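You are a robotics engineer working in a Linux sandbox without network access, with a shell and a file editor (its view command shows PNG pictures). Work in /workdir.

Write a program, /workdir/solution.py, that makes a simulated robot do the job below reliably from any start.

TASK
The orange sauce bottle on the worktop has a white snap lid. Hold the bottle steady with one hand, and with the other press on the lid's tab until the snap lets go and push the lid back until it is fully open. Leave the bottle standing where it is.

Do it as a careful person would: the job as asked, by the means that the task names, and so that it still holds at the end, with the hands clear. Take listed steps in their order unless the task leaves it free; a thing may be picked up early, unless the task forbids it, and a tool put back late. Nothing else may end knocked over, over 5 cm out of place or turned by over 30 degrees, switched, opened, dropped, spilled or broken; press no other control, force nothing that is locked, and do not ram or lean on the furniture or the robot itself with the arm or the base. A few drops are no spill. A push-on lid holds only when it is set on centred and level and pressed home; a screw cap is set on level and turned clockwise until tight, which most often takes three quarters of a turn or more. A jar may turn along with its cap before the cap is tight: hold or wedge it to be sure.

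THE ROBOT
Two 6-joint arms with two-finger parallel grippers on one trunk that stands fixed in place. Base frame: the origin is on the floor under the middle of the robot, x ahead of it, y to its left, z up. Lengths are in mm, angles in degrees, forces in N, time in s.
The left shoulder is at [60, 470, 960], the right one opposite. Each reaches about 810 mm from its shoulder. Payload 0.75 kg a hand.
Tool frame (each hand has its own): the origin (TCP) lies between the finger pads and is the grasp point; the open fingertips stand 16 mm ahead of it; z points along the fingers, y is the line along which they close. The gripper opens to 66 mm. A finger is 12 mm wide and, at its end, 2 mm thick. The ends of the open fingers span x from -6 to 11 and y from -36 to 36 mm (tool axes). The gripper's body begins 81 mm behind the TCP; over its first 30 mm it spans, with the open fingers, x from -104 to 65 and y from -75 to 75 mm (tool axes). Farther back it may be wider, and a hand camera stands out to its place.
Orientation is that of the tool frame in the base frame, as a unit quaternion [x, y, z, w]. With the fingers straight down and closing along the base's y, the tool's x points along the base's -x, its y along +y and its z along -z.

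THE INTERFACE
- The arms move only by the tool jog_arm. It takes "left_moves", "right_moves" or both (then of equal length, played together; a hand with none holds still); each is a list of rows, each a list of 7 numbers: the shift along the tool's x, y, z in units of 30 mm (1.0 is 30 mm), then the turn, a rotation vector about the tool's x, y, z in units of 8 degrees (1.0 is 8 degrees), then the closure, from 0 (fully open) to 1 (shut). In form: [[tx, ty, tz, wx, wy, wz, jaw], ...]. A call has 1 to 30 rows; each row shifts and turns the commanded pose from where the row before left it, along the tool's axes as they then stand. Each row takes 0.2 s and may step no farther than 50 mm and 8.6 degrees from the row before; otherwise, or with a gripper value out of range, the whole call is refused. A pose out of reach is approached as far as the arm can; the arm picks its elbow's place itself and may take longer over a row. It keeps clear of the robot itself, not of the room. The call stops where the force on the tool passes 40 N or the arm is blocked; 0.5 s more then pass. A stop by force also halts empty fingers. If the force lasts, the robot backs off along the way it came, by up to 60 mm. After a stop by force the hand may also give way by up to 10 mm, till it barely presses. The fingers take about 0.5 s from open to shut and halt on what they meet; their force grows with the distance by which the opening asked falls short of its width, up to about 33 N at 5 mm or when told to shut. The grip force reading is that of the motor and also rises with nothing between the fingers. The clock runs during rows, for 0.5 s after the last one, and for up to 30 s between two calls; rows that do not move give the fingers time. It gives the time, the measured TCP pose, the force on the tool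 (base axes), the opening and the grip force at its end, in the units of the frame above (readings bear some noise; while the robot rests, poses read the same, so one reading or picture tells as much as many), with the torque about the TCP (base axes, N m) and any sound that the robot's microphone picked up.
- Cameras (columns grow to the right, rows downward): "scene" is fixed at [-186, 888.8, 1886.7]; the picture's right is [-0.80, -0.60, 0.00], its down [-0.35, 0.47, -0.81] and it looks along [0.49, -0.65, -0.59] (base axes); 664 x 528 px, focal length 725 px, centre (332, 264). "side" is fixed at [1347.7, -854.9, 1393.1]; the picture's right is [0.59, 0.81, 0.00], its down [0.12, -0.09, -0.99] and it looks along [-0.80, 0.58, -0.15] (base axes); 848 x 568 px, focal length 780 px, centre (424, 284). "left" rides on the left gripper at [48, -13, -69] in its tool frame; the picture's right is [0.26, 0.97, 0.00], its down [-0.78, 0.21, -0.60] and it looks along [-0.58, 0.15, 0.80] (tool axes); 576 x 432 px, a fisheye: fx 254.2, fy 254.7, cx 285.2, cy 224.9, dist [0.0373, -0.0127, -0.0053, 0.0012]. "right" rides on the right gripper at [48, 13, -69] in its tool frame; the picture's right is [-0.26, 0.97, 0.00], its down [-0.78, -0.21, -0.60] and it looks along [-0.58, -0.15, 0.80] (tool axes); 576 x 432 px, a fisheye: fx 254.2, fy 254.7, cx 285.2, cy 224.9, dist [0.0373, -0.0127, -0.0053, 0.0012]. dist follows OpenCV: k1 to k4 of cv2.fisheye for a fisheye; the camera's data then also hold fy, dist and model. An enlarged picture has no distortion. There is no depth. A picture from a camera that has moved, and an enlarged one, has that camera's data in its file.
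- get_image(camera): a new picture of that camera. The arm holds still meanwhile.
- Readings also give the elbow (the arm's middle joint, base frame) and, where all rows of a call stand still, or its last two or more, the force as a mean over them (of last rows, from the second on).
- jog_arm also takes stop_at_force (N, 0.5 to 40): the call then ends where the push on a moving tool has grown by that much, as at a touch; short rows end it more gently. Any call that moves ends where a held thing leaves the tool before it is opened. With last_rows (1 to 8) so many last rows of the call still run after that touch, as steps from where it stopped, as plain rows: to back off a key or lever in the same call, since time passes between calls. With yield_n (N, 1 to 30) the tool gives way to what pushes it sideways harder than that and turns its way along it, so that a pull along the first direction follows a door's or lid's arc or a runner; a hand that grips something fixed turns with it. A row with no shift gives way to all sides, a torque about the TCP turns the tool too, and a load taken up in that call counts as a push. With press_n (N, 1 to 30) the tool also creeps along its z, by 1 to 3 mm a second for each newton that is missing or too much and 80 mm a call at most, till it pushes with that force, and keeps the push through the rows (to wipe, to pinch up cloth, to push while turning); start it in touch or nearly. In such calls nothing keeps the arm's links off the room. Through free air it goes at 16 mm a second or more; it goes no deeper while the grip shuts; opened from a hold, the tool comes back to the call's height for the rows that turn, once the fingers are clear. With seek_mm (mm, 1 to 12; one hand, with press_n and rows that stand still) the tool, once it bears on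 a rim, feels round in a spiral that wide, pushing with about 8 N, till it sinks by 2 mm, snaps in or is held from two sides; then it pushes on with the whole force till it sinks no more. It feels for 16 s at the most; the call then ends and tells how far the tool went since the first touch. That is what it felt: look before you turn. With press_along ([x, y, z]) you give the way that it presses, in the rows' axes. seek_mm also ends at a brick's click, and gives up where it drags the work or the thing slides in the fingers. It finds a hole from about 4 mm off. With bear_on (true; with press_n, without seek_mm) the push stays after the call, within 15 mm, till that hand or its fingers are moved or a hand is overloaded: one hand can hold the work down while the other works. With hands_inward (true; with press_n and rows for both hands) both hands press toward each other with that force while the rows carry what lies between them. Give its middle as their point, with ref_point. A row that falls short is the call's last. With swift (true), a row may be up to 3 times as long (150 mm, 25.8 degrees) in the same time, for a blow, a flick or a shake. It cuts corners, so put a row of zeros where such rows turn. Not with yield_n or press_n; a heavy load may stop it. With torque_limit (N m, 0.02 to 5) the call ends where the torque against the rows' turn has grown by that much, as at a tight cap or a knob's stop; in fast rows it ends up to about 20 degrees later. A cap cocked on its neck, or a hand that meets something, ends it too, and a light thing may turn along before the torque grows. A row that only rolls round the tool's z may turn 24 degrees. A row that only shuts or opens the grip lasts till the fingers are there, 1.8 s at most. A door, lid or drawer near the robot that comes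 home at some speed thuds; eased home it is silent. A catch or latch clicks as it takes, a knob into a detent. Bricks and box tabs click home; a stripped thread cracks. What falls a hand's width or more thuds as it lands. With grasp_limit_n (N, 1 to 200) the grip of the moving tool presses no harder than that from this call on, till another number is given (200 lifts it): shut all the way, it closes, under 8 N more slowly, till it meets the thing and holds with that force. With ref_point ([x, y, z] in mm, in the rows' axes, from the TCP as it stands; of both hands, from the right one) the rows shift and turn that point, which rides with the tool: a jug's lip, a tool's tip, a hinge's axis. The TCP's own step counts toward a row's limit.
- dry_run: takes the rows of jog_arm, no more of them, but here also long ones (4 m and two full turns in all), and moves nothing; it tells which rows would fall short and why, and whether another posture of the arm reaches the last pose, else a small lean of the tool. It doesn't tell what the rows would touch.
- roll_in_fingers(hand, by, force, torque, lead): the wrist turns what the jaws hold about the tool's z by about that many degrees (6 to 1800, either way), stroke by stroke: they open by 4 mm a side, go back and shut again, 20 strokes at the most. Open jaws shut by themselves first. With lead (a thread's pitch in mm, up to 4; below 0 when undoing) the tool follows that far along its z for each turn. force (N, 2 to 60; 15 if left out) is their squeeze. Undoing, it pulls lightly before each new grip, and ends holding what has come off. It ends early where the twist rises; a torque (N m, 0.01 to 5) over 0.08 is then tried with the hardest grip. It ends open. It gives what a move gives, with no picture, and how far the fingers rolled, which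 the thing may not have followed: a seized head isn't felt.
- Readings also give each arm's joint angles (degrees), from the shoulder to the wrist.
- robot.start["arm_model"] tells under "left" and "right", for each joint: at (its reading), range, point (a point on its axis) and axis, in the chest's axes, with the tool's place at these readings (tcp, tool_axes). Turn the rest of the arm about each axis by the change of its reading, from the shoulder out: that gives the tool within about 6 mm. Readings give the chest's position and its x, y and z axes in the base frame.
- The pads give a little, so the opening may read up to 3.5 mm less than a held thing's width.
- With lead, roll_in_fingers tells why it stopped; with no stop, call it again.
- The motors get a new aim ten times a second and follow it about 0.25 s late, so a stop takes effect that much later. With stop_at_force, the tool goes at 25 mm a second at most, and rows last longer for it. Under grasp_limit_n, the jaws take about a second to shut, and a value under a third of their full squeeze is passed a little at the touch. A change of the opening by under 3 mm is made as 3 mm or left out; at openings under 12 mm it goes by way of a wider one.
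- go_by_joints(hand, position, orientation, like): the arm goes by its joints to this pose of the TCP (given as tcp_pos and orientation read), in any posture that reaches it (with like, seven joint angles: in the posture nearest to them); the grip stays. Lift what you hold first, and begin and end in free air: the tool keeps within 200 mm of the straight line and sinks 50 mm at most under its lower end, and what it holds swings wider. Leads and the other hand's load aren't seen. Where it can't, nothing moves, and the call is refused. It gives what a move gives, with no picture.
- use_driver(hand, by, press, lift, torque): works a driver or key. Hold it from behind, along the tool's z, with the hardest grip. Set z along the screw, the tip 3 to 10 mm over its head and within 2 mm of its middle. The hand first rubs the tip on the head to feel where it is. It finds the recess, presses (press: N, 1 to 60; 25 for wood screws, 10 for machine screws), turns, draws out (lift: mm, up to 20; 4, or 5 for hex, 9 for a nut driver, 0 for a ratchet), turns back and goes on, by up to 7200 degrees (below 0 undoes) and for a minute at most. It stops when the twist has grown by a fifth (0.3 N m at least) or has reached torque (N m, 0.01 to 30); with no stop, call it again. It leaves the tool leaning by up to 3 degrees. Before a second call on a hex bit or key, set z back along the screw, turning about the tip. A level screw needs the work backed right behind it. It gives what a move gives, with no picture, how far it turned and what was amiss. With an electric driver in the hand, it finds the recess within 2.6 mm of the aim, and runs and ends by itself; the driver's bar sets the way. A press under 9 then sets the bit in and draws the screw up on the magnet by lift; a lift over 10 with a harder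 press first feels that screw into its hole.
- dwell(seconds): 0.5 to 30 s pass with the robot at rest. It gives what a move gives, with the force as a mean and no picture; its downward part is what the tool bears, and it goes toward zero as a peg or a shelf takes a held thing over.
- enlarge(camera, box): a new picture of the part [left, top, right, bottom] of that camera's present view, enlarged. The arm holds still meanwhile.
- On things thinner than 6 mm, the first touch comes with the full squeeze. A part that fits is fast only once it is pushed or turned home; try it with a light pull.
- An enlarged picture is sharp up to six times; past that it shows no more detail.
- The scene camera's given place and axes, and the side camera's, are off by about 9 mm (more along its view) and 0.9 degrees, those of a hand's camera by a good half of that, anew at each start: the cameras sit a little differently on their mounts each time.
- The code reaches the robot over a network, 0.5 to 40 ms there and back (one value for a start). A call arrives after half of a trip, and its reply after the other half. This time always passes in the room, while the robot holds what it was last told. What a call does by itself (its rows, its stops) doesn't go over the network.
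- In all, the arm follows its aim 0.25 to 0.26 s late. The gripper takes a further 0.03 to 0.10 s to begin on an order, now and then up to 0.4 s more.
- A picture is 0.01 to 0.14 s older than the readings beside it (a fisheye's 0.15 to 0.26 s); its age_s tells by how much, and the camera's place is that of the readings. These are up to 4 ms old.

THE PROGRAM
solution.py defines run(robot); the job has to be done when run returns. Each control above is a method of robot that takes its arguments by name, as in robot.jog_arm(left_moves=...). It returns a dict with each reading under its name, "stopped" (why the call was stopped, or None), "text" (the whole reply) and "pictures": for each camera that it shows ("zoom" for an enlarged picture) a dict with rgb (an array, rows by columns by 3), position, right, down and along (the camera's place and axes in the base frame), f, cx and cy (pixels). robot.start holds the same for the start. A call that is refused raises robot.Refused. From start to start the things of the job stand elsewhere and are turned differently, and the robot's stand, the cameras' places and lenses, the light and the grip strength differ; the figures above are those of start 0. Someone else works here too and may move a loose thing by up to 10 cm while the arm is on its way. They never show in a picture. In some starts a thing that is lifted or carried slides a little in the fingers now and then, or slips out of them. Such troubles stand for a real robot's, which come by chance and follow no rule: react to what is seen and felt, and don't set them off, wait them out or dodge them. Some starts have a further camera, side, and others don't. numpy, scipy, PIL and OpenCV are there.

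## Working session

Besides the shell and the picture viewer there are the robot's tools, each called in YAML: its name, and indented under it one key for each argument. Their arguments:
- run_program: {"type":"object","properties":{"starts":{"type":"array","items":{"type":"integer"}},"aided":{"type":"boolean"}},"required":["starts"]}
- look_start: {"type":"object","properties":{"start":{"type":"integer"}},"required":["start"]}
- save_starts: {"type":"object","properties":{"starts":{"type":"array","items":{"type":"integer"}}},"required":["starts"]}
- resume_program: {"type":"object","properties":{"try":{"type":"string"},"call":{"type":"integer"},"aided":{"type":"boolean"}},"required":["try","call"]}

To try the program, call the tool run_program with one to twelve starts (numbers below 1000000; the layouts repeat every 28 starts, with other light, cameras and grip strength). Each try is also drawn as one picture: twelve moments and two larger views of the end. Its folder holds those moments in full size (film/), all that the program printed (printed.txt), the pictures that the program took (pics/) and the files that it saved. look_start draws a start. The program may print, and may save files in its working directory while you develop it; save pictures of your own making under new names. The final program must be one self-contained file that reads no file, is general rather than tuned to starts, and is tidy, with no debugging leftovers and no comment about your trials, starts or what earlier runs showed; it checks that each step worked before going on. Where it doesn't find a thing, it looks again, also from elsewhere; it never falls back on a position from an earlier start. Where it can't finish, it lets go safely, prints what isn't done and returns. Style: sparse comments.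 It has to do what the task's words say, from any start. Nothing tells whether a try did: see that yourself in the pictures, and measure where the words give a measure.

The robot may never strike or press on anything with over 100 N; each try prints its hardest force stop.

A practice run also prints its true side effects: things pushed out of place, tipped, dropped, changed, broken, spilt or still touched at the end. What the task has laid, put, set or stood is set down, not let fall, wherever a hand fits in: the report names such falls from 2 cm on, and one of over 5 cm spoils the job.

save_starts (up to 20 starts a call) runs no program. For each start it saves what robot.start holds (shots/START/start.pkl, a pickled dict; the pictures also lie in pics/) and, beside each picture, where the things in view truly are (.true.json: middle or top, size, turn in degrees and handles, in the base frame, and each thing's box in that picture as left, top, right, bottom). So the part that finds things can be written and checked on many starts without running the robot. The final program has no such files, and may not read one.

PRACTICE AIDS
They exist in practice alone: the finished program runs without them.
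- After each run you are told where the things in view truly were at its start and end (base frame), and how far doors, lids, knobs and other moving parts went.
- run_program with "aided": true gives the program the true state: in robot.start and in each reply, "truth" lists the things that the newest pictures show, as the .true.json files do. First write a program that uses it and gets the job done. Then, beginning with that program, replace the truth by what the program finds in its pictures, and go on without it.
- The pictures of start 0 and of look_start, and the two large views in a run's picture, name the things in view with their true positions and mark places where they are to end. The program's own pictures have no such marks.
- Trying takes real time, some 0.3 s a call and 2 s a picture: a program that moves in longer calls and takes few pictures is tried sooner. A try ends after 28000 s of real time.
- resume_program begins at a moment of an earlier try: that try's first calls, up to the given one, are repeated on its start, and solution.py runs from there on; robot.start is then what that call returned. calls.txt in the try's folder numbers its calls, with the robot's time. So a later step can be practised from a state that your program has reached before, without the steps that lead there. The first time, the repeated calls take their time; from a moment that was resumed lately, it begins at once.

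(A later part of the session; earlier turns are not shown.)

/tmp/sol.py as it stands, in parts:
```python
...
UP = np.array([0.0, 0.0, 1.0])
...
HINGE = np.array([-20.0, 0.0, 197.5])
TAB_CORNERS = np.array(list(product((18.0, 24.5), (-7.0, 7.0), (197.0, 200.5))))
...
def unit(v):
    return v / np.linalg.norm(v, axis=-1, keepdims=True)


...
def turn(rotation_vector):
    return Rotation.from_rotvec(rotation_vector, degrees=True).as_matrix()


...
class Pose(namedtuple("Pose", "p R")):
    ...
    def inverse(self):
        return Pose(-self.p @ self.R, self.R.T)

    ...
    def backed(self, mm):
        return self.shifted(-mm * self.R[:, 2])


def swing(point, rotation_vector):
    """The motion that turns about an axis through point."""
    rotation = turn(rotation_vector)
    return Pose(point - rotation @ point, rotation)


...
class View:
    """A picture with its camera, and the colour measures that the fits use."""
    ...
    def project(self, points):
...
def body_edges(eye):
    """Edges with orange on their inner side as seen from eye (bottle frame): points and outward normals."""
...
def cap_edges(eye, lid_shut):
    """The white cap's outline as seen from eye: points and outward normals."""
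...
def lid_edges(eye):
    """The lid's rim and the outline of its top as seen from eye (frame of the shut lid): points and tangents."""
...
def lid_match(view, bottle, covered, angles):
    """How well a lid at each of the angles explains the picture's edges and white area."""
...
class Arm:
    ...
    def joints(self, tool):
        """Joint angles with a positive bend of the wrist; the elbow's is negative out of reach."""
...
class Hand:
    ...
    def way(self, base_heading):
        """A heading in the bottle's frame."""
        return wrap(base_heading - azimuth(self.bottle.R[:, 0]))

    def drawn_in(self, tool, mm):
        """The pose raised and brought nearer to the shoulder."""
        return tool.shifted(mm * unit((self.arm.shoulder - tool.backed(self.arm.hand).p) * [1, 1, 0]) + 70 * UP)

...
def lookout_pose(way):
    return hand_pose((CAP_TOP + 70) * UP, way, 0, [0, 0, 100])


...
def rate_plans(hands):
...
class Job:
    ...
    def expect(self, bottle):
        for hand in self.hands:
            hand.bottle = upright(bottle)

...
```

```bash
cd /workdir && for f in dev/t9.py dev/t10.py dev/t11.py dev/t12.py dev/faults.py; do echo "### $f"; cat $f | cut -c1-200 | head -60; done
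```

```text
### dev/t9.py
import sys, glob, pickle
sys.path.insert(0,'/tmp')
from sol import *
sys.path.insert(0,'dev'); from plot import *
np.set_printoptions(precision=2, suppress=True, linewidth=220)
J6=[0,1,3,4,5,6]
def rates(arm,tool):
    q=arm.joints(tool)
    moved=[tool.shifted(0.1*e) for e in np.eye(3)]+[Pose(tool.p,turn(0.1*e)@tool.R) for e in np.eye(3)]
    return np.array([wrap(arm.joints(m)-q)[J6]/0.1 for m in moved]).T
rows=[]
for fi,f in enumerate(sorted(glob.glob('runs/016_*/log.pkl'))):
    L=pickle.load(open(f,'rb')); st=L[0]['reply']
    for ni,name in enumerate(('left','right')):
        arm=Arm(st,name); cmd=None; prev=None
        for e in L:
            if e['tag']!='call': continue
            a,r=e['args'],e['reply']
            if e['name']=='go_by_joints':
                if a['hand']!=name: continue
                cmd=Pose(np.array(a['position']),Rotation.from_quat(a['orientation']).as_matrix())
            elif name+'_moves' in a:
                if 'press_n' in a: cmd=None
                if cmd is None: continue
                for row in a[name+'_moves']:
                    cmd=cmd@Pose(30*np.array(row[:3]),turn(8*np.array(row[3:6])))
            else: continue
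            tool=Pose(np.array(r[name+'_tcp_pos']),Rotation.from_quat(r[name+'_orientation']).as_matrix())
            q=arm.joints(tool)[J6]; lag=wrap(arm.joints(cmd)[J6]-q)
            G=rates(arm,tool)
            W=np.r_[np.array(r[name+'_wrist_force'])/1000,np.radians(r[name+'_ft_torque'])]
            tau=-np.degrees(np.linalg.solve(G.T,W))
            rows.append((fi,ni,e['n'],q,lag,tau,q-prev if prev is not None else 0*q,np.array(r[name+'_joint angles'])[J6]))
            prev=q
fi,ni,n,q,lag,tau,dq,qr=[np.array(c) for c in zip(*rows)]
pickle.dump((fi,ni,n,q,lag,tau,dq,qr),open('/tmp/lag.pkl','wb'))
print('ik err',np.abs(q-qr).mean(0),np.abs(q-qr).max(0))
c=2*fi+ni
sheet([scatter(lag[:,j],tau[:,j],c,f'j{j} tau vs lag') for j in range(6)]+[scatter(np.clip(dq[:,j],-4,4),tau[:,j],c,f'j{j} tau vs dq') for j in range(6)],3,'/tmp/p.png')
### dev/t10.py
import sys,pickle; sys.path.insert(0,'dev'); from plot import *
fi,ni,n,q,lag,tau,dq,qr=pickle.load(open('/tmp/lag.pkl','rb'))
c=2*fi+ni
m=np.abs(dq[:,1])>.4; m2=np.abs(dq[:,2])>.8
sheet([scatter(np.clip(dq[:,j],-3,3),lag[:,j],c,f'j{j} lag vs dq') for j in range(6)]+[scatter(q[m,1],lag[m,1],c[m],'j1 lag vs q1'),scatter((q[:,1]+q[:,2])[m2],lag[m2,2],c[m2],'j2 lag vs q1+q2'),scatt
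for k in np.unique(c):
    s=c==k
    print(k,s.sum(),' | '.join(f"{np.median(lag[s&(dq[:,j]<-.4),j]):5.2f} {np.median(lag[s&(dq[:,j]>.4),j]):5.2f}" for j in range(6)))
### dev/t11.py
import sys, glob, pickle, json
sys.path.insert(0,'/tmp')
from sol import *
from PIL import Image, ImageDraw
d=sys.argv[1]; ns=[int(a) for a in sys.argv[2:]]
L=pickle.load(open(d+'/log.pkl','rb'))
tiles=[]
for e in L:
    if e['tag']=='track' and e['n'] in ns:
        v=View(e['pic'],Pose(*e['cam'])); b=Pose(*e['pose'])
        rgb=(255*(e['pic']['rgb']/255.)**0.6).astype(np.uint8)
        im=Image.fromarray(rgb); dr=ImageDraw.Draw(im)
        eye=b.inverse()(v.position)
        for pts in (body_edges(eye)[0],cap_edges(eye,e['lid_shut'])[0],TAB_CORNERS):
            for p in v.project(b(pts)): dr.ellipse([p[0]-1.2,p[1]-1.2,p[0]+1.2,p[1]+1.2],fill=(0,0,255))
        m=e['covered'].astype(np.uint8); k=2*int(1.5*v.data['f']/95)+1
        m=cv2.erode(m,np.ones((k,k),np.uint8)); edge=m-cv2.erode(m,np.ones((3,3),np.uint8))
        a=np.array(im); a[edge>0]=(0,255,0); tiles.append(a)
Image.fromarray(np.hstack(tiles)).save('/tmp/m.png')
### dev/t12.py
import sys, glob, pickle
sys.path.insert(0,'/tmp')
from sol import *
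from multiprocessing import Pool
np.set_printoptions(precision=2, suppress=True, linewidth=220)
def one(f):
    out=[]
    for e in pickle.load(open(f,'rb')):
        if e['tag']=='lid' and e['lid'] is not None:
            v=View(e['pic'],Pose(*e['cam'])); b=Pose(*e['pose']); c=e['covered'].astype(np.float32)
            tot=lid_match(v,b,c); v.white=0*v.white+0.5; edge=lid_match(v,b,c)
            out.append((f[5:-8],e['lid'],edge,tot-edge))
    return out
if __name__=='__main__':
    R=sum(Pool(4).map(one,sorted(glob.glob('runs/01[5-9]_*/log.pkl'))),[])
    pickle.dump(R,open('/tmp/lids.pkl','wb')); print(len(R))
    T=np.array([r[1] for r in R]); E=np.array([r[2] for r in R]); W=np.array([r[3] for r in R])
    for k in (0,0.3,0.5,1):
        S=E+k*W; err=LID_ANGLES[S.argmax(1)]-T
        near=np.abs(LID_ANGLES-T[:,None])<7; far=np.abs(LID_ANGLES-T[:,None])>=14
        mg=np.where(near,S,-9).max(1)-np.where(far,S,-9).max(1)
        for name,s in (('shut',T<20),('mid',(T>=20)&(T<120)),('open',T>=120)):
            print(k,name,s.sum(),'err',err[s].min().round(),err[s].max().round(),'margin min',np.sort(mg[s])[:3],'peak min',np.sort(S.max(1)[s])[:3])
    print('edge score of open hypotheses when not open',np.sort(E[T<120][:,LID_ANGLES>140].max(1))[-5:])
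    print('region score of open hypotheses when not open',np.sort(W[T<120][:,LID_ANGLES>140].max(1))[-5:])
### dev/faults.py

_FIRED = []
def _fault(robot):
    b = [x for x in robot.start['truth'] if x['name'] == 'burger sauce bottle'][0]['centre']
    return {402: 'shift', 523: 'half', 478: 'blind', 428: 'tab', 496: 'shift2', 487: 'final', 510: 'smallshift', 567: 'blind'}.get(int(round(b[0])))
_run2 = run
def run(robot):
    fault = _fault(robot); print('FAULT', fault)
    def once():
        if _FIRED: return False
        _FIRED.append(1); return True
    if fault in ('shift', 'shift2', 'smallshift'):
        f = Job.take_hold
        def g(self, *a):
            if once():
                for h in self.hands: h.bottle = h.bottle.shifted({'shift': np.array([60., 70, 0]), 'shift2': np.array([-30., -85, 0]), 'smallshift': np.array([22., 12, 0])}[fault])
            return f(self, *a)
        Job.take_hold = g
    if fault == 'half':
        f = Job.fold_lid
        def g(self):
            if once(): raise Trouble('injected')
            return f(self)
        Job.fold_lid = g
    if fault == 'final':
        f = Job.attempt
        def g(self):
            f(self)
            if once(): raise Trouble('injected')
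        Job.attempt = g
    if fault == 'tab':
        f = Hand.nudge
        def g(self, s):
            f(self, s)
            if self.force[2] < -10 and once(): raise Trouble('injected')
        Hand.nudge = g
    if fault == 'blind':
        global likely_places
        lp = likely_places
        likely_places = lambda v, *a: lp(v, *a) if v.data.get('model') == 'fisheye' else []
    _run2(robot)
```

```bash
cd /workdir && cat > dev/t13.py <<'E'
import pickle,sys,numpy as np
sys.path.insert(0,'/tmp')
from sol import *
np.set_printoptions(precision=1,suppress=True,linewidth=200)
st=pickle.load(open('shots/13/start.pkl','rb'))
class R: start=st
job=Job(R)
for p,yaw in (([311.9,-209.1,1115.9-190],-173),([329.4,-164.6,1089-190],-174),([298.1,-161,1117.2-190],-171),([316,-184,914],-174)):
    job.expect(Pose(np.array(p),turn(yaw*UP)))
    c=rate_plans(job.hands); b=min(c,key=c.get)
    print(p,b.opener.name,b.opener_heading,b.holder_heading,round(c[b],1))
    for hand,h in ((b.opener,b.opener_heading),(b.holder,b.holder_heading)):
        t=hand.bottle@lookout_pose(hand.way(h))
        print('  ',hand.name,'lookout',t.p,hand.arm.joints(t), 'wrist',t.backed(hand.arm.hand).p-hand.arm.shoulder)
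        for mm in (25,70,0):
            g=hand.drawn_in(t,mm); print('     ',mm,g.p,hand.arm.joints(g))
E
python3 dev/t13.py; python3 - <<'E'
import pickle,glob
for f in sorted(glob.glob('/workdir/runs/*/log.pkl')):
    if f.split('/')[3][:3] not in ('014','020','018','019'): continue
    try: L=pickle.load(open(f,'rb'))
    except Exception as e: continue
    for e in L:
        if e.get('name')=='go_by_joints' and ('start13' in f or 'start26' in f or 'start43' in f):
            a=e['args']; print(f.split('/')[3],a['hand'],[round(v) for v in a['position']],[round(v) for v in a['like']],e['reply'][a['hand']+'_joint angles'])
E
grep -l REFUSED runs/*/trace.txt
```

```text
[311.9, -209.1, 925.9000000000001] right 28 -84 0.4
   right lookout [ 223.6 -256.  1202.6] [ 96.  -47.1   0.  138.1 -90.4  68.  -89. ] wrist [-12.6 120.  242.7]
      25 [ 226.2 -280.9 1272.6] [  96.   -50.7    0.   125.9  -84.1   68.8 -105.9]
      70 [ 230.9 -325.7 1272.6] [  96.   -59.6    0.   128.2  -81.6   69.6 -112.9]
      0 [ 223.6 -256.  1272.6] [  96.   -45.7    0.   124.1  -85.3   68.5 -102.5]
   left lookout [ 301.4 -109.6 1202.6] [ 59.9  16.4   0.   79.  101.9  24.6  76.9] wrist [ 220.7 -381.1  242.7]
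      25 [ 288.9  -88.  1272.6] [ 59.9  11.2   0.   73.   77.4  24.7 103.9]
      70 [ 266.4  -49.1 1272.6] [59.9  2.2  0.  85.  83.6 24.2 97.1]
      0 [ 301.4 -109.6 1272.6] [ 59.9  16.7   0.   65.1  72.4  25.3 109.3]
[329.4, -164.6, 899] right 28 -84 0.5
   right lookout [ 241.1 -211.5 1175.7] [ 88.3 -36.2   0.  138.  -96.7  61.  -76.5] wrist [  4.9 164.5 215.8]
      25 [ 240.4 -236.5 1245.7] [ 88.3 -42.6   0.  127.9 -87.3  60.4 -95.5]
      70 [ 239.  -281.5 1245.7] [  88.3  -52.2    0.   131.6  -84.1   60.9 -102.1]
      0 [ 241.1 -211.5 1245.7] [ 88.3 -37.5   0.  125.3 -88.7  60.3 -92.5]
   left lookout [ 318.9  -65.1 1175.7] [ 54.7  11.8   0.   90.9 111.3  31.7  65.3] wrist [ 238.2 -336.6  215.8]
      25 [ 304.5  -44.7 1245.7] [54.7  5.4  0.  86.  92.5 29.3 87.1]
      70 [ 278.5   -8.  1245.7] [54.7 -3.2  0.  96.4 95.8 29.4 83.4]
      0 [ 318.9  -65.1 1245.7] [54.7 10.3  0.  79.4 89.6 29.3 90.5]
[298.1, -161, 927.2] right 32 -84 0.5
   right lookout [ 213.3 -214.  1203.9] [ 96.1 -40.2   0.  134.7 -92.2  64.2 -85. ] wrist [-16. 150. 244.]
      25 [ 215.9 -238.9 1273.9] [  96.1  -44.6    0.   123.3  -84.6   64.6 -102.5]
      70 [ 220.7 -283.6 1273.9] [  96.1  -53.6    0.   126.5  -81.9   65.3 -108.8]
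      0 [ 213.3 -214.  1273.9] [ 96.1 -39.7   0.  121.  -85.8  64.4 -99.6]
   left lookout [ 287.6  -61.5 1203.9] [ 58.2   7.    0.   91.9 107.8  27.2  70.2] wrist [ 206.9 -333.   244. ]
      25 [ 274.5  -40.3 1273.9] [58.2  1.5  0.  85.5 83.9 26.  96.8]
      70 [ 250.7   -2.1 1273.9] [58.2 -7.1  0.  95.4 86.5 25.9 93.9]
      0 [ 287.6  -61.5 1273.9] [58.2  6.5  0.  79.2 81.2 26.2 99.8]
[316, -184, 914] right 28 -84 0.5
   right lookout [ 227.7 -230.9 1190.7] [ 93.4 -41.2   0.  137.7 -93.   65.5 -82.8] wrist [ -8.5 145.1 230.8]
      25 [ 229.2 -255.9 1260.7] [  93.4  -46.2    0.   126.6  -85.6   65.7 -100.6]
      70 [ 231.8 -300.8 1260.7] [  93.4  -55.5    0.   129.7  -82.9   66.4 -107.3]
      0 [ 227.7 -230.9 1260.7] [ 93.4 -41.1   0.  124.3 -86.9  65.5 -97.5]
   left lookout [ 305.5  -84.5 1190.7] [ 57.7  12.9   0.   86.4 108.1  27.7  69.7] wrist [ 224.8 -356.   230.8]
      25 [ 292.2  -63.4 1260.7] [57.7  7.1  0.  80.9 86.  26.3 94.5]
      70 [ 268.2  -25.4 1260.7] [57.7 -1.6  0.  91.8 90.3 26.3 89.7]
      0 [ 305.5  -84.5 1260.7] [57.7 12.2  0.  73.9 82.2 26.5 98.7]
020_start43 left [309, -18, 1262] [73, 1, 0, 88, -89, 29, -91] [73.1, 1.2, 0.0, 89.3, -88.8, 29.7, -90.7]
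020_start43 right [327, -213, 1262] [21, -29, 0, 117, 88, 47, 93] [20.4, -27.8, 0.0, 116.9, 87.7, 47.8, 92.2]
runs/011_start2/trace.txt
runs/013_start17/trace.txt
runs/013_start2/trace.txt
runs/013_start26/trace.txt
runs/014_start17/trace.txt
runs/014_start2/trace.txt
runs/014_start26/trace.txt
runs/015_start0/trace.txt
runs/015_start10/trace.txt
runs/015_start8/trace.txt
runs/016_start18/trace.txt
runs/017_start2/trace.txt
runs/019_start10/trace.txt
runs/019_start8/trace.txt
runs/020_start40/trace.txt
runs/020_start41/trace.txt
runs/020_start44/trace.txt
```

```bash
cd /workdir && grep -c REFUSED runs/01[5-9]*/trace.txt runs/020*/trace.txt | grep -v ":0"; grep -h REFUSED runs/*/trace.txt | cut -c13- | sort | uniq -c; for r in 020_start40 020_start44 019_start10 016_start18 017_start2; do echo $r; grep -B2 -A2 REFUSED runs/$r/trace.txt | cut -c1-200; done; nproc
```

```text
runs/015_start0/trace.txt:1
runs/015_start10/trace.txt:1
runs/015_start8/trace.txt:1
runs/016_start18/trace.txt:2
runs/017_start2/trace.txt:3
runs/019_start10/trace.txt:1
runs/019_start8/trace.txt:1
runs/020_start40/trace.txt:1
runs/020_start41/trace.txt:20
runs/020_start44/trace.txt:1
     47 REFUSED go_by_joints it found no way there; nothing moved
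020_start40
[  1   0.0] search q 0.95 0.97 lead 0.64 [ 523.9  -29.5 1092.9] yaw 27  LNone
[  1   0.0] == locate   LNone
[  1   0.0] REFUSED go_by_joints it found no way there; nothing moved
[  3   5.9]   jog l tip [ 34.   74.  285.5] err [-1.  -1.6  0.7] F [-17.8   9.9  -4.1] lag [-0.1 -0.3 -0.8]  LNone
[  5   5.9] search q 0.90 0.80 lead 0.89 [ 497.4  -39.3 1083.3] yaw 23  LNone
020_start44
[  1   0.0] search q 0.68 0.82 lead 0.31 [ 493.6  -14.2 1100.6] yaw -54  LNone
[  1   0.0] == locate   LNone
[  1   0.0] REFUSED go_by_joints it found no way there; nothing moved
[  3   5.8]   jog r tip [ 70.6 -41.2 282. ] err [-1.4  0.8 -2.8] F [-18.   -7.5  -3.1] lag [-0.1 -0.3 -0.8]  LNone
[  5   5.8] search q 0.84 0.95 lead 0.63 [ 482.5  -26.4 1106.6] yaw -56  LNone
019_start10
[  1   0.0] search q 0.90 0.98 lead 0.81 [ 471.9  -68.4 1101.7] yaw -37 B[487, -56, 1012] y53 t0 L-0.0
[  1   0.0] == locate  B[487, -56, 1012] y53 t0 L-0.0
[  1   0.0] REFUSED go_by_joints it found no way there; nothing moved
[  3   5.9]   jog r tip [ 64.3 -52.7 286. ] err [-0.5 -0.2  1.1] F [-20.1  -5.9  -5.4] lag [ 0.1 -0.3 -0.8] B[487, -56, 1012] y53 t0 L-0.0
[  5   5.9] search q 0.93 0.92 lead 0.69 [ 495.5  -63.4 1115.5] yaw -38 B[487, -56, 1012] y53 t0 L-0.0
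016_start18
[  1   0.0] search q 0.89 0.75 lead 0.68 [ 420.9   20.5 1110.7] yaw -32 B[413, 15, 1012] y58 t0 L-0.0
[  1   0.0] == locate  B[413, 15, 1012] y58 t0 L-0.0
[  1   0.0] REFUSED go_by_joints it found no way there; nothing moved
[  1   0.0] REFUSED go_by_joints it found no way there; nothing moved
[  3   6.6]   jog r tip [ 63.3 -53.6 285. ] err [-0.1  0.5  0.1] F [-19.1 -10.5  -6.3] gap 65.9 B[413, 15, 1012] y58 t0 L-0.0
[  5   6.6] search q 0.82 0.92 lead 0.63 [ 408.3   12.7 1090.6] yaw -29 B[413, 15, 1012] y58 t0 L-0.0
017_start2
[  1   0.0] search q 0.83 1.00 lead 0.57 [ 518.7 -162.8 1105.6] yaw 8 B[494, -146, 1012] y100 t0 L-0.0
[  1   0.0] == locate  B[494, -146, 1012] y100 t0 L-0.0
[  1   0.0] REFUSED go_by_joints it found no way there; nothing moved
[  1   0.0] REFUSED go_by_joints it found no way there; nothing moved
[  3   6.6]   jog r tip [ 10.1 -82.1 282.2] err [ 1.4  0.8 -2.6] F [-26.   -2.4  -6.7] lag [ 0.  -0.8 -0.6] B[494, -146, 1012] y100 t0 L-0.0
[  5   6.6] search q 0.65 0.68 lead 0.39 [ 496.4 -141.6 1097.5] yaw 8 B[494, -146, 1012] y100 t0 L-0.0
[  5   6.6] REFUSED go_by_joints it found no way there; nothing moved
[  7  11.8]   jog l tip [-20.   80.7 285.3] err [-0.1 -0.2  0.5] F [-14.1  16.5  -0.9] lag [-0.1 -0.3 -0.8] B[494, -146, 1012] y100 t0 L-0.0
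[  9  11.8] search q 0.60 0.76 lead 0.33 [ 491.1 -149.  1100. ] yaw 5 B[494, -146, 1012] y100 t0 L-0.0
2
```

```bash
cd /workdir && cat > dev/t14.py <<'E'
import pickle,sys,numpy as np
sys.path.insert(0,'/tmp')
from sol import *
np.set_printoptions(precision=0,suppress=True,linewidth=200)
st=pickle.load(open('shots/13/start.pkl','rb'))
class R: start=st
job=Job(R)
def fk(a,q):
    waist,first,last=a.sense*q[[0,4,6]]
    plane=turn(waist*UP); fore=plane@turn([0,q[1]+q[3],0])
    wrist=a.shoulder+plane@turn([0,q[1]+a.crook,0])@UP*a.upper+fore@UP*a.fore
    Rr=fore@turn(first*UP)@turn([0,q[5],0])@turn(last*UP)
    return Pose(wrist,Rr).backed(-a.hand)
for name,p,yaw in (('41 all refused',[311.9,-209.1,1115.9],-173),('13 ok',[329.4,-164.6,1089],-174),('40 first refused',[523.9,-29.5,1092.9],27),('44 first refused',[493.6,-14.2,1100.6],-54),('18 two refused',[420.9,20.5,1110.7],-32),('2 two refused, one',[518.7,-162.8,1105.6],8)):
    job.expect(Pose(np.array(p)-190*UP,turn(yaw*UP)))
    c=rate_plans(job.hands); b=min(c,key=c.get)
    print(name)
    for hand,h in ((b.opener,b.opener_heading),(b.holder,b.holder_heading)):
        t=hand.bottle@lookout_pose(hand.way(h))
        for mm in (25,70,140,200,0):
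            g=hand.drawn_in(t,mm); q0,q1=hand.arm.joints(hand.tool),hand.arm.joints(g)
            P=np.array([fk(hand.arm,q0+s*(q1-q0)).p for s in np.linspace(0,1,41)])
            d=unit(P[-1]-P[0]); r=P-P[0]; dev=np.linalg.norm(r-np.outer(np.clip(r@d,0,np.linalg.norm(P[-1]-P[0])),d),axis=1).max()
            print('   ',hand.name,mm,q1,'dev %.0f'%dev,'sink %.0f'%(min(P[0,2],P[-1,2])-P[:,2].min()),'fkerr %.1f'%np.linalg.norm(P[-1]-g.p))
E
python3 dev/t14.py
```

```text
41 all refused
    right 25 [  96.  -51.    0.  126.  -84.   69. -106.] dev 32 sink 2 fkerr 0.0
    right 70 [  96.  -60.    0.  128.  -82.   70. -113.] dev 18 sink 0 fkerr 0.0
    right 140 [-84. -66.   0. 129. 100. 110. 118.] dev 41 sink 0 fkerr 0.0
    right 200 [-84. -54.   0. 127.  97. 111. 108.] dev 37 sink 1 fkerr 0.0
    right 0 [  96.  -46.    0.  124.  -85.   68. -103.] dev 41 sink 3 fkerr 0.0
    left 25 [ 60.  11.   0.  73.  77.  25. 104.] dev 95 sink 2 fkerr 0.0
    left 70 [60.  2.  0. 85. 84. 24. 97.] dev 86 sink 3 fkerr 0.0
    left 140 [ 60. -11.   0. 100.  87.  24.  93.] dev 80 sink 5 fkerr 0.0
    left 200 [ 60. -22.   0. 110.  85.  24.  96.] dev 80 sink 5 fkerr 0.0
    left 0 [ 60.  17.   0.  65.  72.  25. 109.] dev 103 sink 1 fkerr 0.0
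13 ok
    right 25 [ 88. -43.   0. 128. -87.  60. -95.] dev 51 sink 8 fkerr 0.0
    right 70 [  88.  -52.    0.  132.  -84.   61. -102.] dev 35 sink 5 fkerr 0.0
    right 140 [  88.  -67.    0.  135.  -78.   63. -115.] dev 12 sink 0 fkerr 0.0
    right 200 [-92. -65.   0. 134. 101. 118. 113.] dev 47 sink 1 fkerr 0.0
    right 0 [ 88. -37.   0. 125. -89.  60. -93.] dev 60 sink 9 fkerr 0.0
    left 25 [55.  5.  0. 86. 92. 29. 87.] dev 69 sink 5 fkerr 0.0
    left 70 [55. -3.  0. 96. 96. 29. 83.] dev 65 sink 7 fkerr 0.0
    left 140 [ 55. -16.   0. 110.  96.  29.  83.] dev 65 sink 8 fkerr 0.0
    left 200 [ 55. -28.   0. 119.  92.  29.  87.] dev 68 sink 8 fkerr 0.0
    left 0 [55. 10.  0. 79. 90. 29. 91.] dev 73 sink 4 fkerr 0.0
40 first refused
    left 25 [24. 23.  0. 60. 87. 64. 98.] dev 34 sink 1 fkerr 0.0
    left 70 [24. 13.  0. 75. 89. 64. 92.] dev 36 sink 4 fkerr 0.0
    left 140 [24. -1.  0. 93. 91. 64. 88.] dev 43 sink 8 fkerr 0.0
    left 200 [ 24. -12.   0. 105.  91.  64.  87.] dev 48 sink 11 fkerr 0.0
    left 0 [ 24.  30.   0.  48.  85.  65. 103.] dev 35 sink 0 fkerr 0.0
    right 25 [30. -4.  0. 97. 95. 30. 85.] dev 36 sink 7 fkerr 0.0
    right 70 [ 30. -13.   0. 106.  95.  30.  84.] dev 40 sink 8 fkerr 0.0
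    right 140 [ 30. -26.   0. 117.  92.  30.  88.] dev 45 sink 8 fkerr 0.0
    right 200 [ 30. -38.   0. 125.  85.  30.  96.] dev 50 sink 7 fkerr 0.0
    right 0 [30.  1.  0. 91. 93. 30. 86.] dev 34 sink 6 fkerr 0.0
44 first refused
    right 25 [19. 22.  0. 60. 88. 77. 98.] dev 33 sink 1 fkerr 0.0
    right 70 [19. 12.  0. 75. 89. 77. 93.] dev 39 sink 4 fkerr 0.0
    right 140 [19. -2.  0. 92. 90. 77. 89.] dev 46 sink 8 fkerr 0.0
    right 200 [ 19. -13.   0. 104.  90.  77.  88.] dev 51 sink 10 fkerr 0.0
    right 0 [ 19.  29.   0.  49.  87.  78. 103.] dev 31 sink 0 fkerr 0.0
    left 25 [ 66.   2.   0.  88. -90.  42. -90.] dev 135 sink 5 fkerr 0.0
    left 70 [ 66.  -6.   0.  98. -92.  42. -88.] dev 123 sink 7 fkerr 0.0
    left 140 [ 66. -19.   0. 110. -91.  42. -88.] dev 102 sink 8 fkerr 0.0
    left 200 [ 66. -31.   0. 119. -88.  42. -93.] dev 83 sink 7 fkerr 0.0
    left 0 [ 66.   7.   0.  82. -89.  42. -92.] dev 142 sink 4 fkerr 0.0
18 two refused
    right 25 [ 24.  25.   0.  54.  89.  84. 101.] dev 41 sink 0 fkerr 0.0
    right 70 [24. 14.  0. 70. 89. 84. 96.] dev 43 sink 2 fkerr 0.0
    right 140 [24. -0.  0. 89. 90. 84. 91.] dev 50 sink 6 fkerr 0.0
    right 200 [ 24. -12.   0. 101.  90.  84.  90.] dev 55 sink 8 fkerr 0.0
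    right 0 [ 24.  32.   0.  41.  88.  84. 107.] dev 44 sink 0 fkerr 0.0
    left 25 [ 38. -17.   0. 107.  89.  26.  92.] dev 48 sink 6 fkerr 0.0
    left 70 [ 38. -26.   0. 114.  85.  26.  95.] dev 52 sink 6 fkerr 0.0
    left 140 [ 38. -40.   0. 122.  75.  27. 107.] dev 59 sink 4 fkerr 0.0
    left 200 [ 38. -52.   0. 127.  63.  29. 121.] dev 64 sink 2 fkerr 0.0
    left 0 [ 38. -13.   0. 102.  89.  26.  91.] dev 47 sink 5 fkerr 0.0
2 two refused, one
    right 25 [  2.  35.   0.  38.  94. 102. 108.] dev 28 sink 0 fkerr 0.0
    right 70 [  2.  21.   0.  60.  92. 102.  99.] dev 40 sink 1 fkerr 0.0
    right 140 [  2.   6.   0.  82.  90. 102.  92.] dev 50 sink 5 fkerr 0.0
    right 200 [  2.  -5.   0.  96.  90. 102.  90.] dev 54 sink 8 fkerr 0.0
    right 0 [  2.  49.   0.  -6.  96. 101. 120.] dev 38 sink 0 fkerr 79.0
    left 25 [ 46.  24.   0.  56.  67.  24. 115.] dev 74 sink 0 fkerr 0.0
    left 70 [ 46.  13.   0.  72.  79.  23. 102.] dev 59 sink 2 fkerr 0.0
    left 140 [46. -1.  0. 90. 89. 22. 91.] dev 51 sink 4 fkerr 0.0
    left 200 [ 46. -12.   0. 103.  92.  22.  88.] dev 52 sink 6 fkerr 0.0
    left 0 [ 46.  31.   0.  44.  58.  27. 125.] dev 88 sink 0 fkerr 0.0
```

```bash
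cd /workdir && cat > dev/t15.py <<'E'
import sys, glob, pickle
sys.path.insert(0,'/tmp')
from sol import *
from multiprocessing import Pool
np.set_printoptions(precision=2, suppress=True, linewidth=220)
A=np.arange(0.0,161,2)
def one(f):
    out=[]
    k=0
    for e in pickle.load(open(f,'rb')):
        if e['tag']=='lid':
            v=View(e['pic'],Pose(*e['cam'])); b=Pose(*e['pose']); c=e['covered'].astype(np.float32)
            tot=lid_match(v,b,c,A); v.white=0*v.white+0.5; edge=lid_match(v,b,c,A)
            t=e['lid']
            if t is None: t=[0,A[tot.argmax()]][k>0] if not ('start45' in f and k>1) else 150
            out.append((f[5:-8]+':'+str(e['n']),t,edge,tot-edge)); k+=1
    return out
if __name__=='__main__':
    R=sum(Pool(2).map(one,sorted(glob.glob('runs/01[5-9]_*/log.pkl')+glob.glob('runs/02*/log.pkl'))),[])
    pickle.dump(R,open('/tmp/lids.pkl','wb')); print(len(R))
E
time python3 dev/t15.py; python3 - <<'E'
import pickle,numpy as np
from PIL import Image
L=pickle.load(open('/workdir/runs/020_start45/log.pkl','rb'))
t=[e['pic']['rgb'] for e in L if e['tag']=='lid']
print(len(t),t[0].shape)
t=[np.array(Image.fromarray(a).resize((420,420))) for a in (t[0],t[1],t[2],t[3],t[-2],t[-1])]
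Image.fromarray(np.vstack([np.hstack(t[:3]),np.hstack(t[3:])])).save('/tmp/m.png')
E
```

```text
225
12 (576, 576, 3)
real	0m32.937s
user	0m55.664s
sys	0m2.850s
```

View /tmp/m.png

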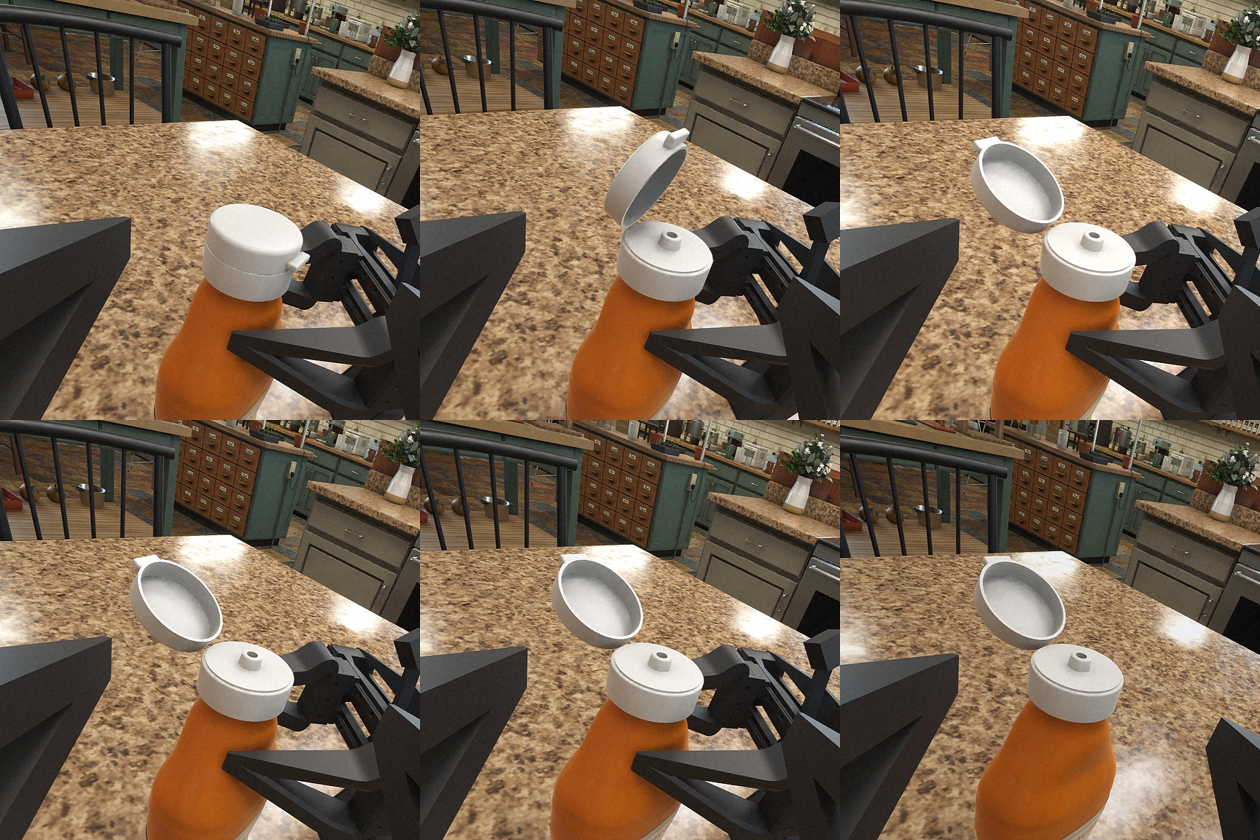

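```bash
cd /workdir && cat > dev/t16.py <<'E'
import sys, glob, pickle
sys.path.insert(0,'/tmp')
from sol import *
from PIL import Image, ImageDraw
L=pickle.load(open(sys.argv[1]+'/log.pkl','rb'))
E=[e for e in L if e['tag']=='lid']
tiles=[]
for k,ang in zip(map(int,sys.argv[2::2]),map(float,sys.argv[3::2])):
    e=E[k]; v=View(e['pic'],Pose(*e['cam'])); b=Pose(*e['pose'])
    im=Image.fromarray(e['pic']['rgb']).resize((1152,1152),Image.BICUBIC); dr=ImageDraw.Draw(im)
    lid=b@swing(HINGE,[0,-ang,0]); eye=b.inverse()(v.position)
    for pts,c in ((lid(lid_edges(lid.inverse()(v.position))[0]),(255,0,0)),(lid(TAB_CORNERS),(0,200,0)),(b(cap_edges(eye,False)[0]),(0,0,255)),(b(body_edges(eye)[0]),(0,0,255))):
        for p in 2*v.project(pts): dr.ellipse([p[0]-1.5,p[1]-1.5,p[0]+1.5,p[1]+1.5],fill=c)
    c=2*v.project(b(HINGE+[5,0,5])).astype(int)
    tiles.append(np.array(im.crop((c[0]-280,c[1]-300,c[0]+280,c[1]+400))))
Image.fromarray(np.hstack(tiles)).save('/tmp/m.png')
E
python3 dev/t16.py runs/020_start45 0 0 1 66 3 150; python3 - <<'E'
import pickle,numpy as np
np.set_printoptions(precision=2, suppress=True, linewidth=220)
R=pickle.load(open('/tmp/lids.pkl','rb')); A=np.arange(0.0,161,2)
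T=np.array([r[1] for r in R]); E=np.array([r[2] for r in R]); W=np.array([r[3] for r in R]); N=np.array([r[0] for r in R])
S=E+W
for name,s in (('shut',T<20),('mid',(T>=20)&(T<120)),('open',T>=120)):
    k=S.argmax(1); i=np.arange(len(S))
    print(name,s.sum(),'total',np.sort(S[i,k][s])[:12]); print('   edge',np.sort(E[i,k][s])[:12],'median',np.median(E[i,k][s]),'region',np.sort(W[i,k][s])[:4],np.median(W[i,k][s]))
    print('   ',N[s][np.argsort(E[i,k][s])[:12]])
s=T<120
print('open hyp when not open: edge',np.sort(E[s][:,A>140].max(1))[-6:],'region',np.sort(W[s][:,A>140].max(1))[-6:],'total',np.sort(S[s][:,A>140].max(1))[-6:])
E
```

```text
shut 61 total [0.19 0.32 0.36 0.47 0.49 0.5  0.52 0.53 0.53 0.53 0.55 0.56]
   edge [0.12 0.24 0.28 0.38 0.41 0.42 0.44 0.45 0.45 0.46 0.46 0.48] median 0.5335733047907122 region [0.07 0.07 0.08 0.08] 0.08489558116746226
    ['020_start45:25' '019_start7:25' '019_start12:36' '015_start7:26' '019_start8:44' '017_start2:34' '015_start12:26' '015_start8:27' '017_start1:26' '020_start51:26' '019_start7:71' '015_start1:61']
mid 52 total [0.34 0.39 0.39 0.41 0.41 0.42 0.44 0.44 0.46 0.46 0.49 0.49]
   edge [0.27 0.3  0.4  0.41 0.41 0.42 0.44 0.44 0.44 0.45 0.45 0.46] median 0.5096255755912131 region [-0.15 -0.09 -0.09 -0.09] 0.12125471292995715
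    ['020_start45:54' '018_start37:52' '018_start19:50' '017_start2:58' '017_start19:57' '015_start9:93' '017_start9:48' '020_start51:54' '015_start3:60' '020_start44:56' '020_start47:80' '017_start15:108']
open 112 total [0.45 0.49 0.49 0.51 0.53 0.53 0.53 0.54 0.56 0.59 0.6  0.6 ]
   edge [0.28 0.3  0.3  0.32 0.33 0.33 0.33 0.35 0.38 0.41 0.48 0.49] median 0.6019462411337178 region [-0.04 -0.02  0.12  0.16] 0.22156798920377074
    ['020_start45:248' '020_start45:224' '020_start45:159' '020_start45:85' '020_start45:70' '020_start45:107' '020_start45:273' '020_start45:130' '020_start45:333' '020_start45:347' '015_start12:90' '015_start7:89']
open hyp when not open: edge [0.2  0.2  0.2  0.22 0.23 0.24] region [0.19 0.2  0.2  0.21 0.21 0.22] total [0.32 0.33 0.34 0.38 0.4  0.41]
```

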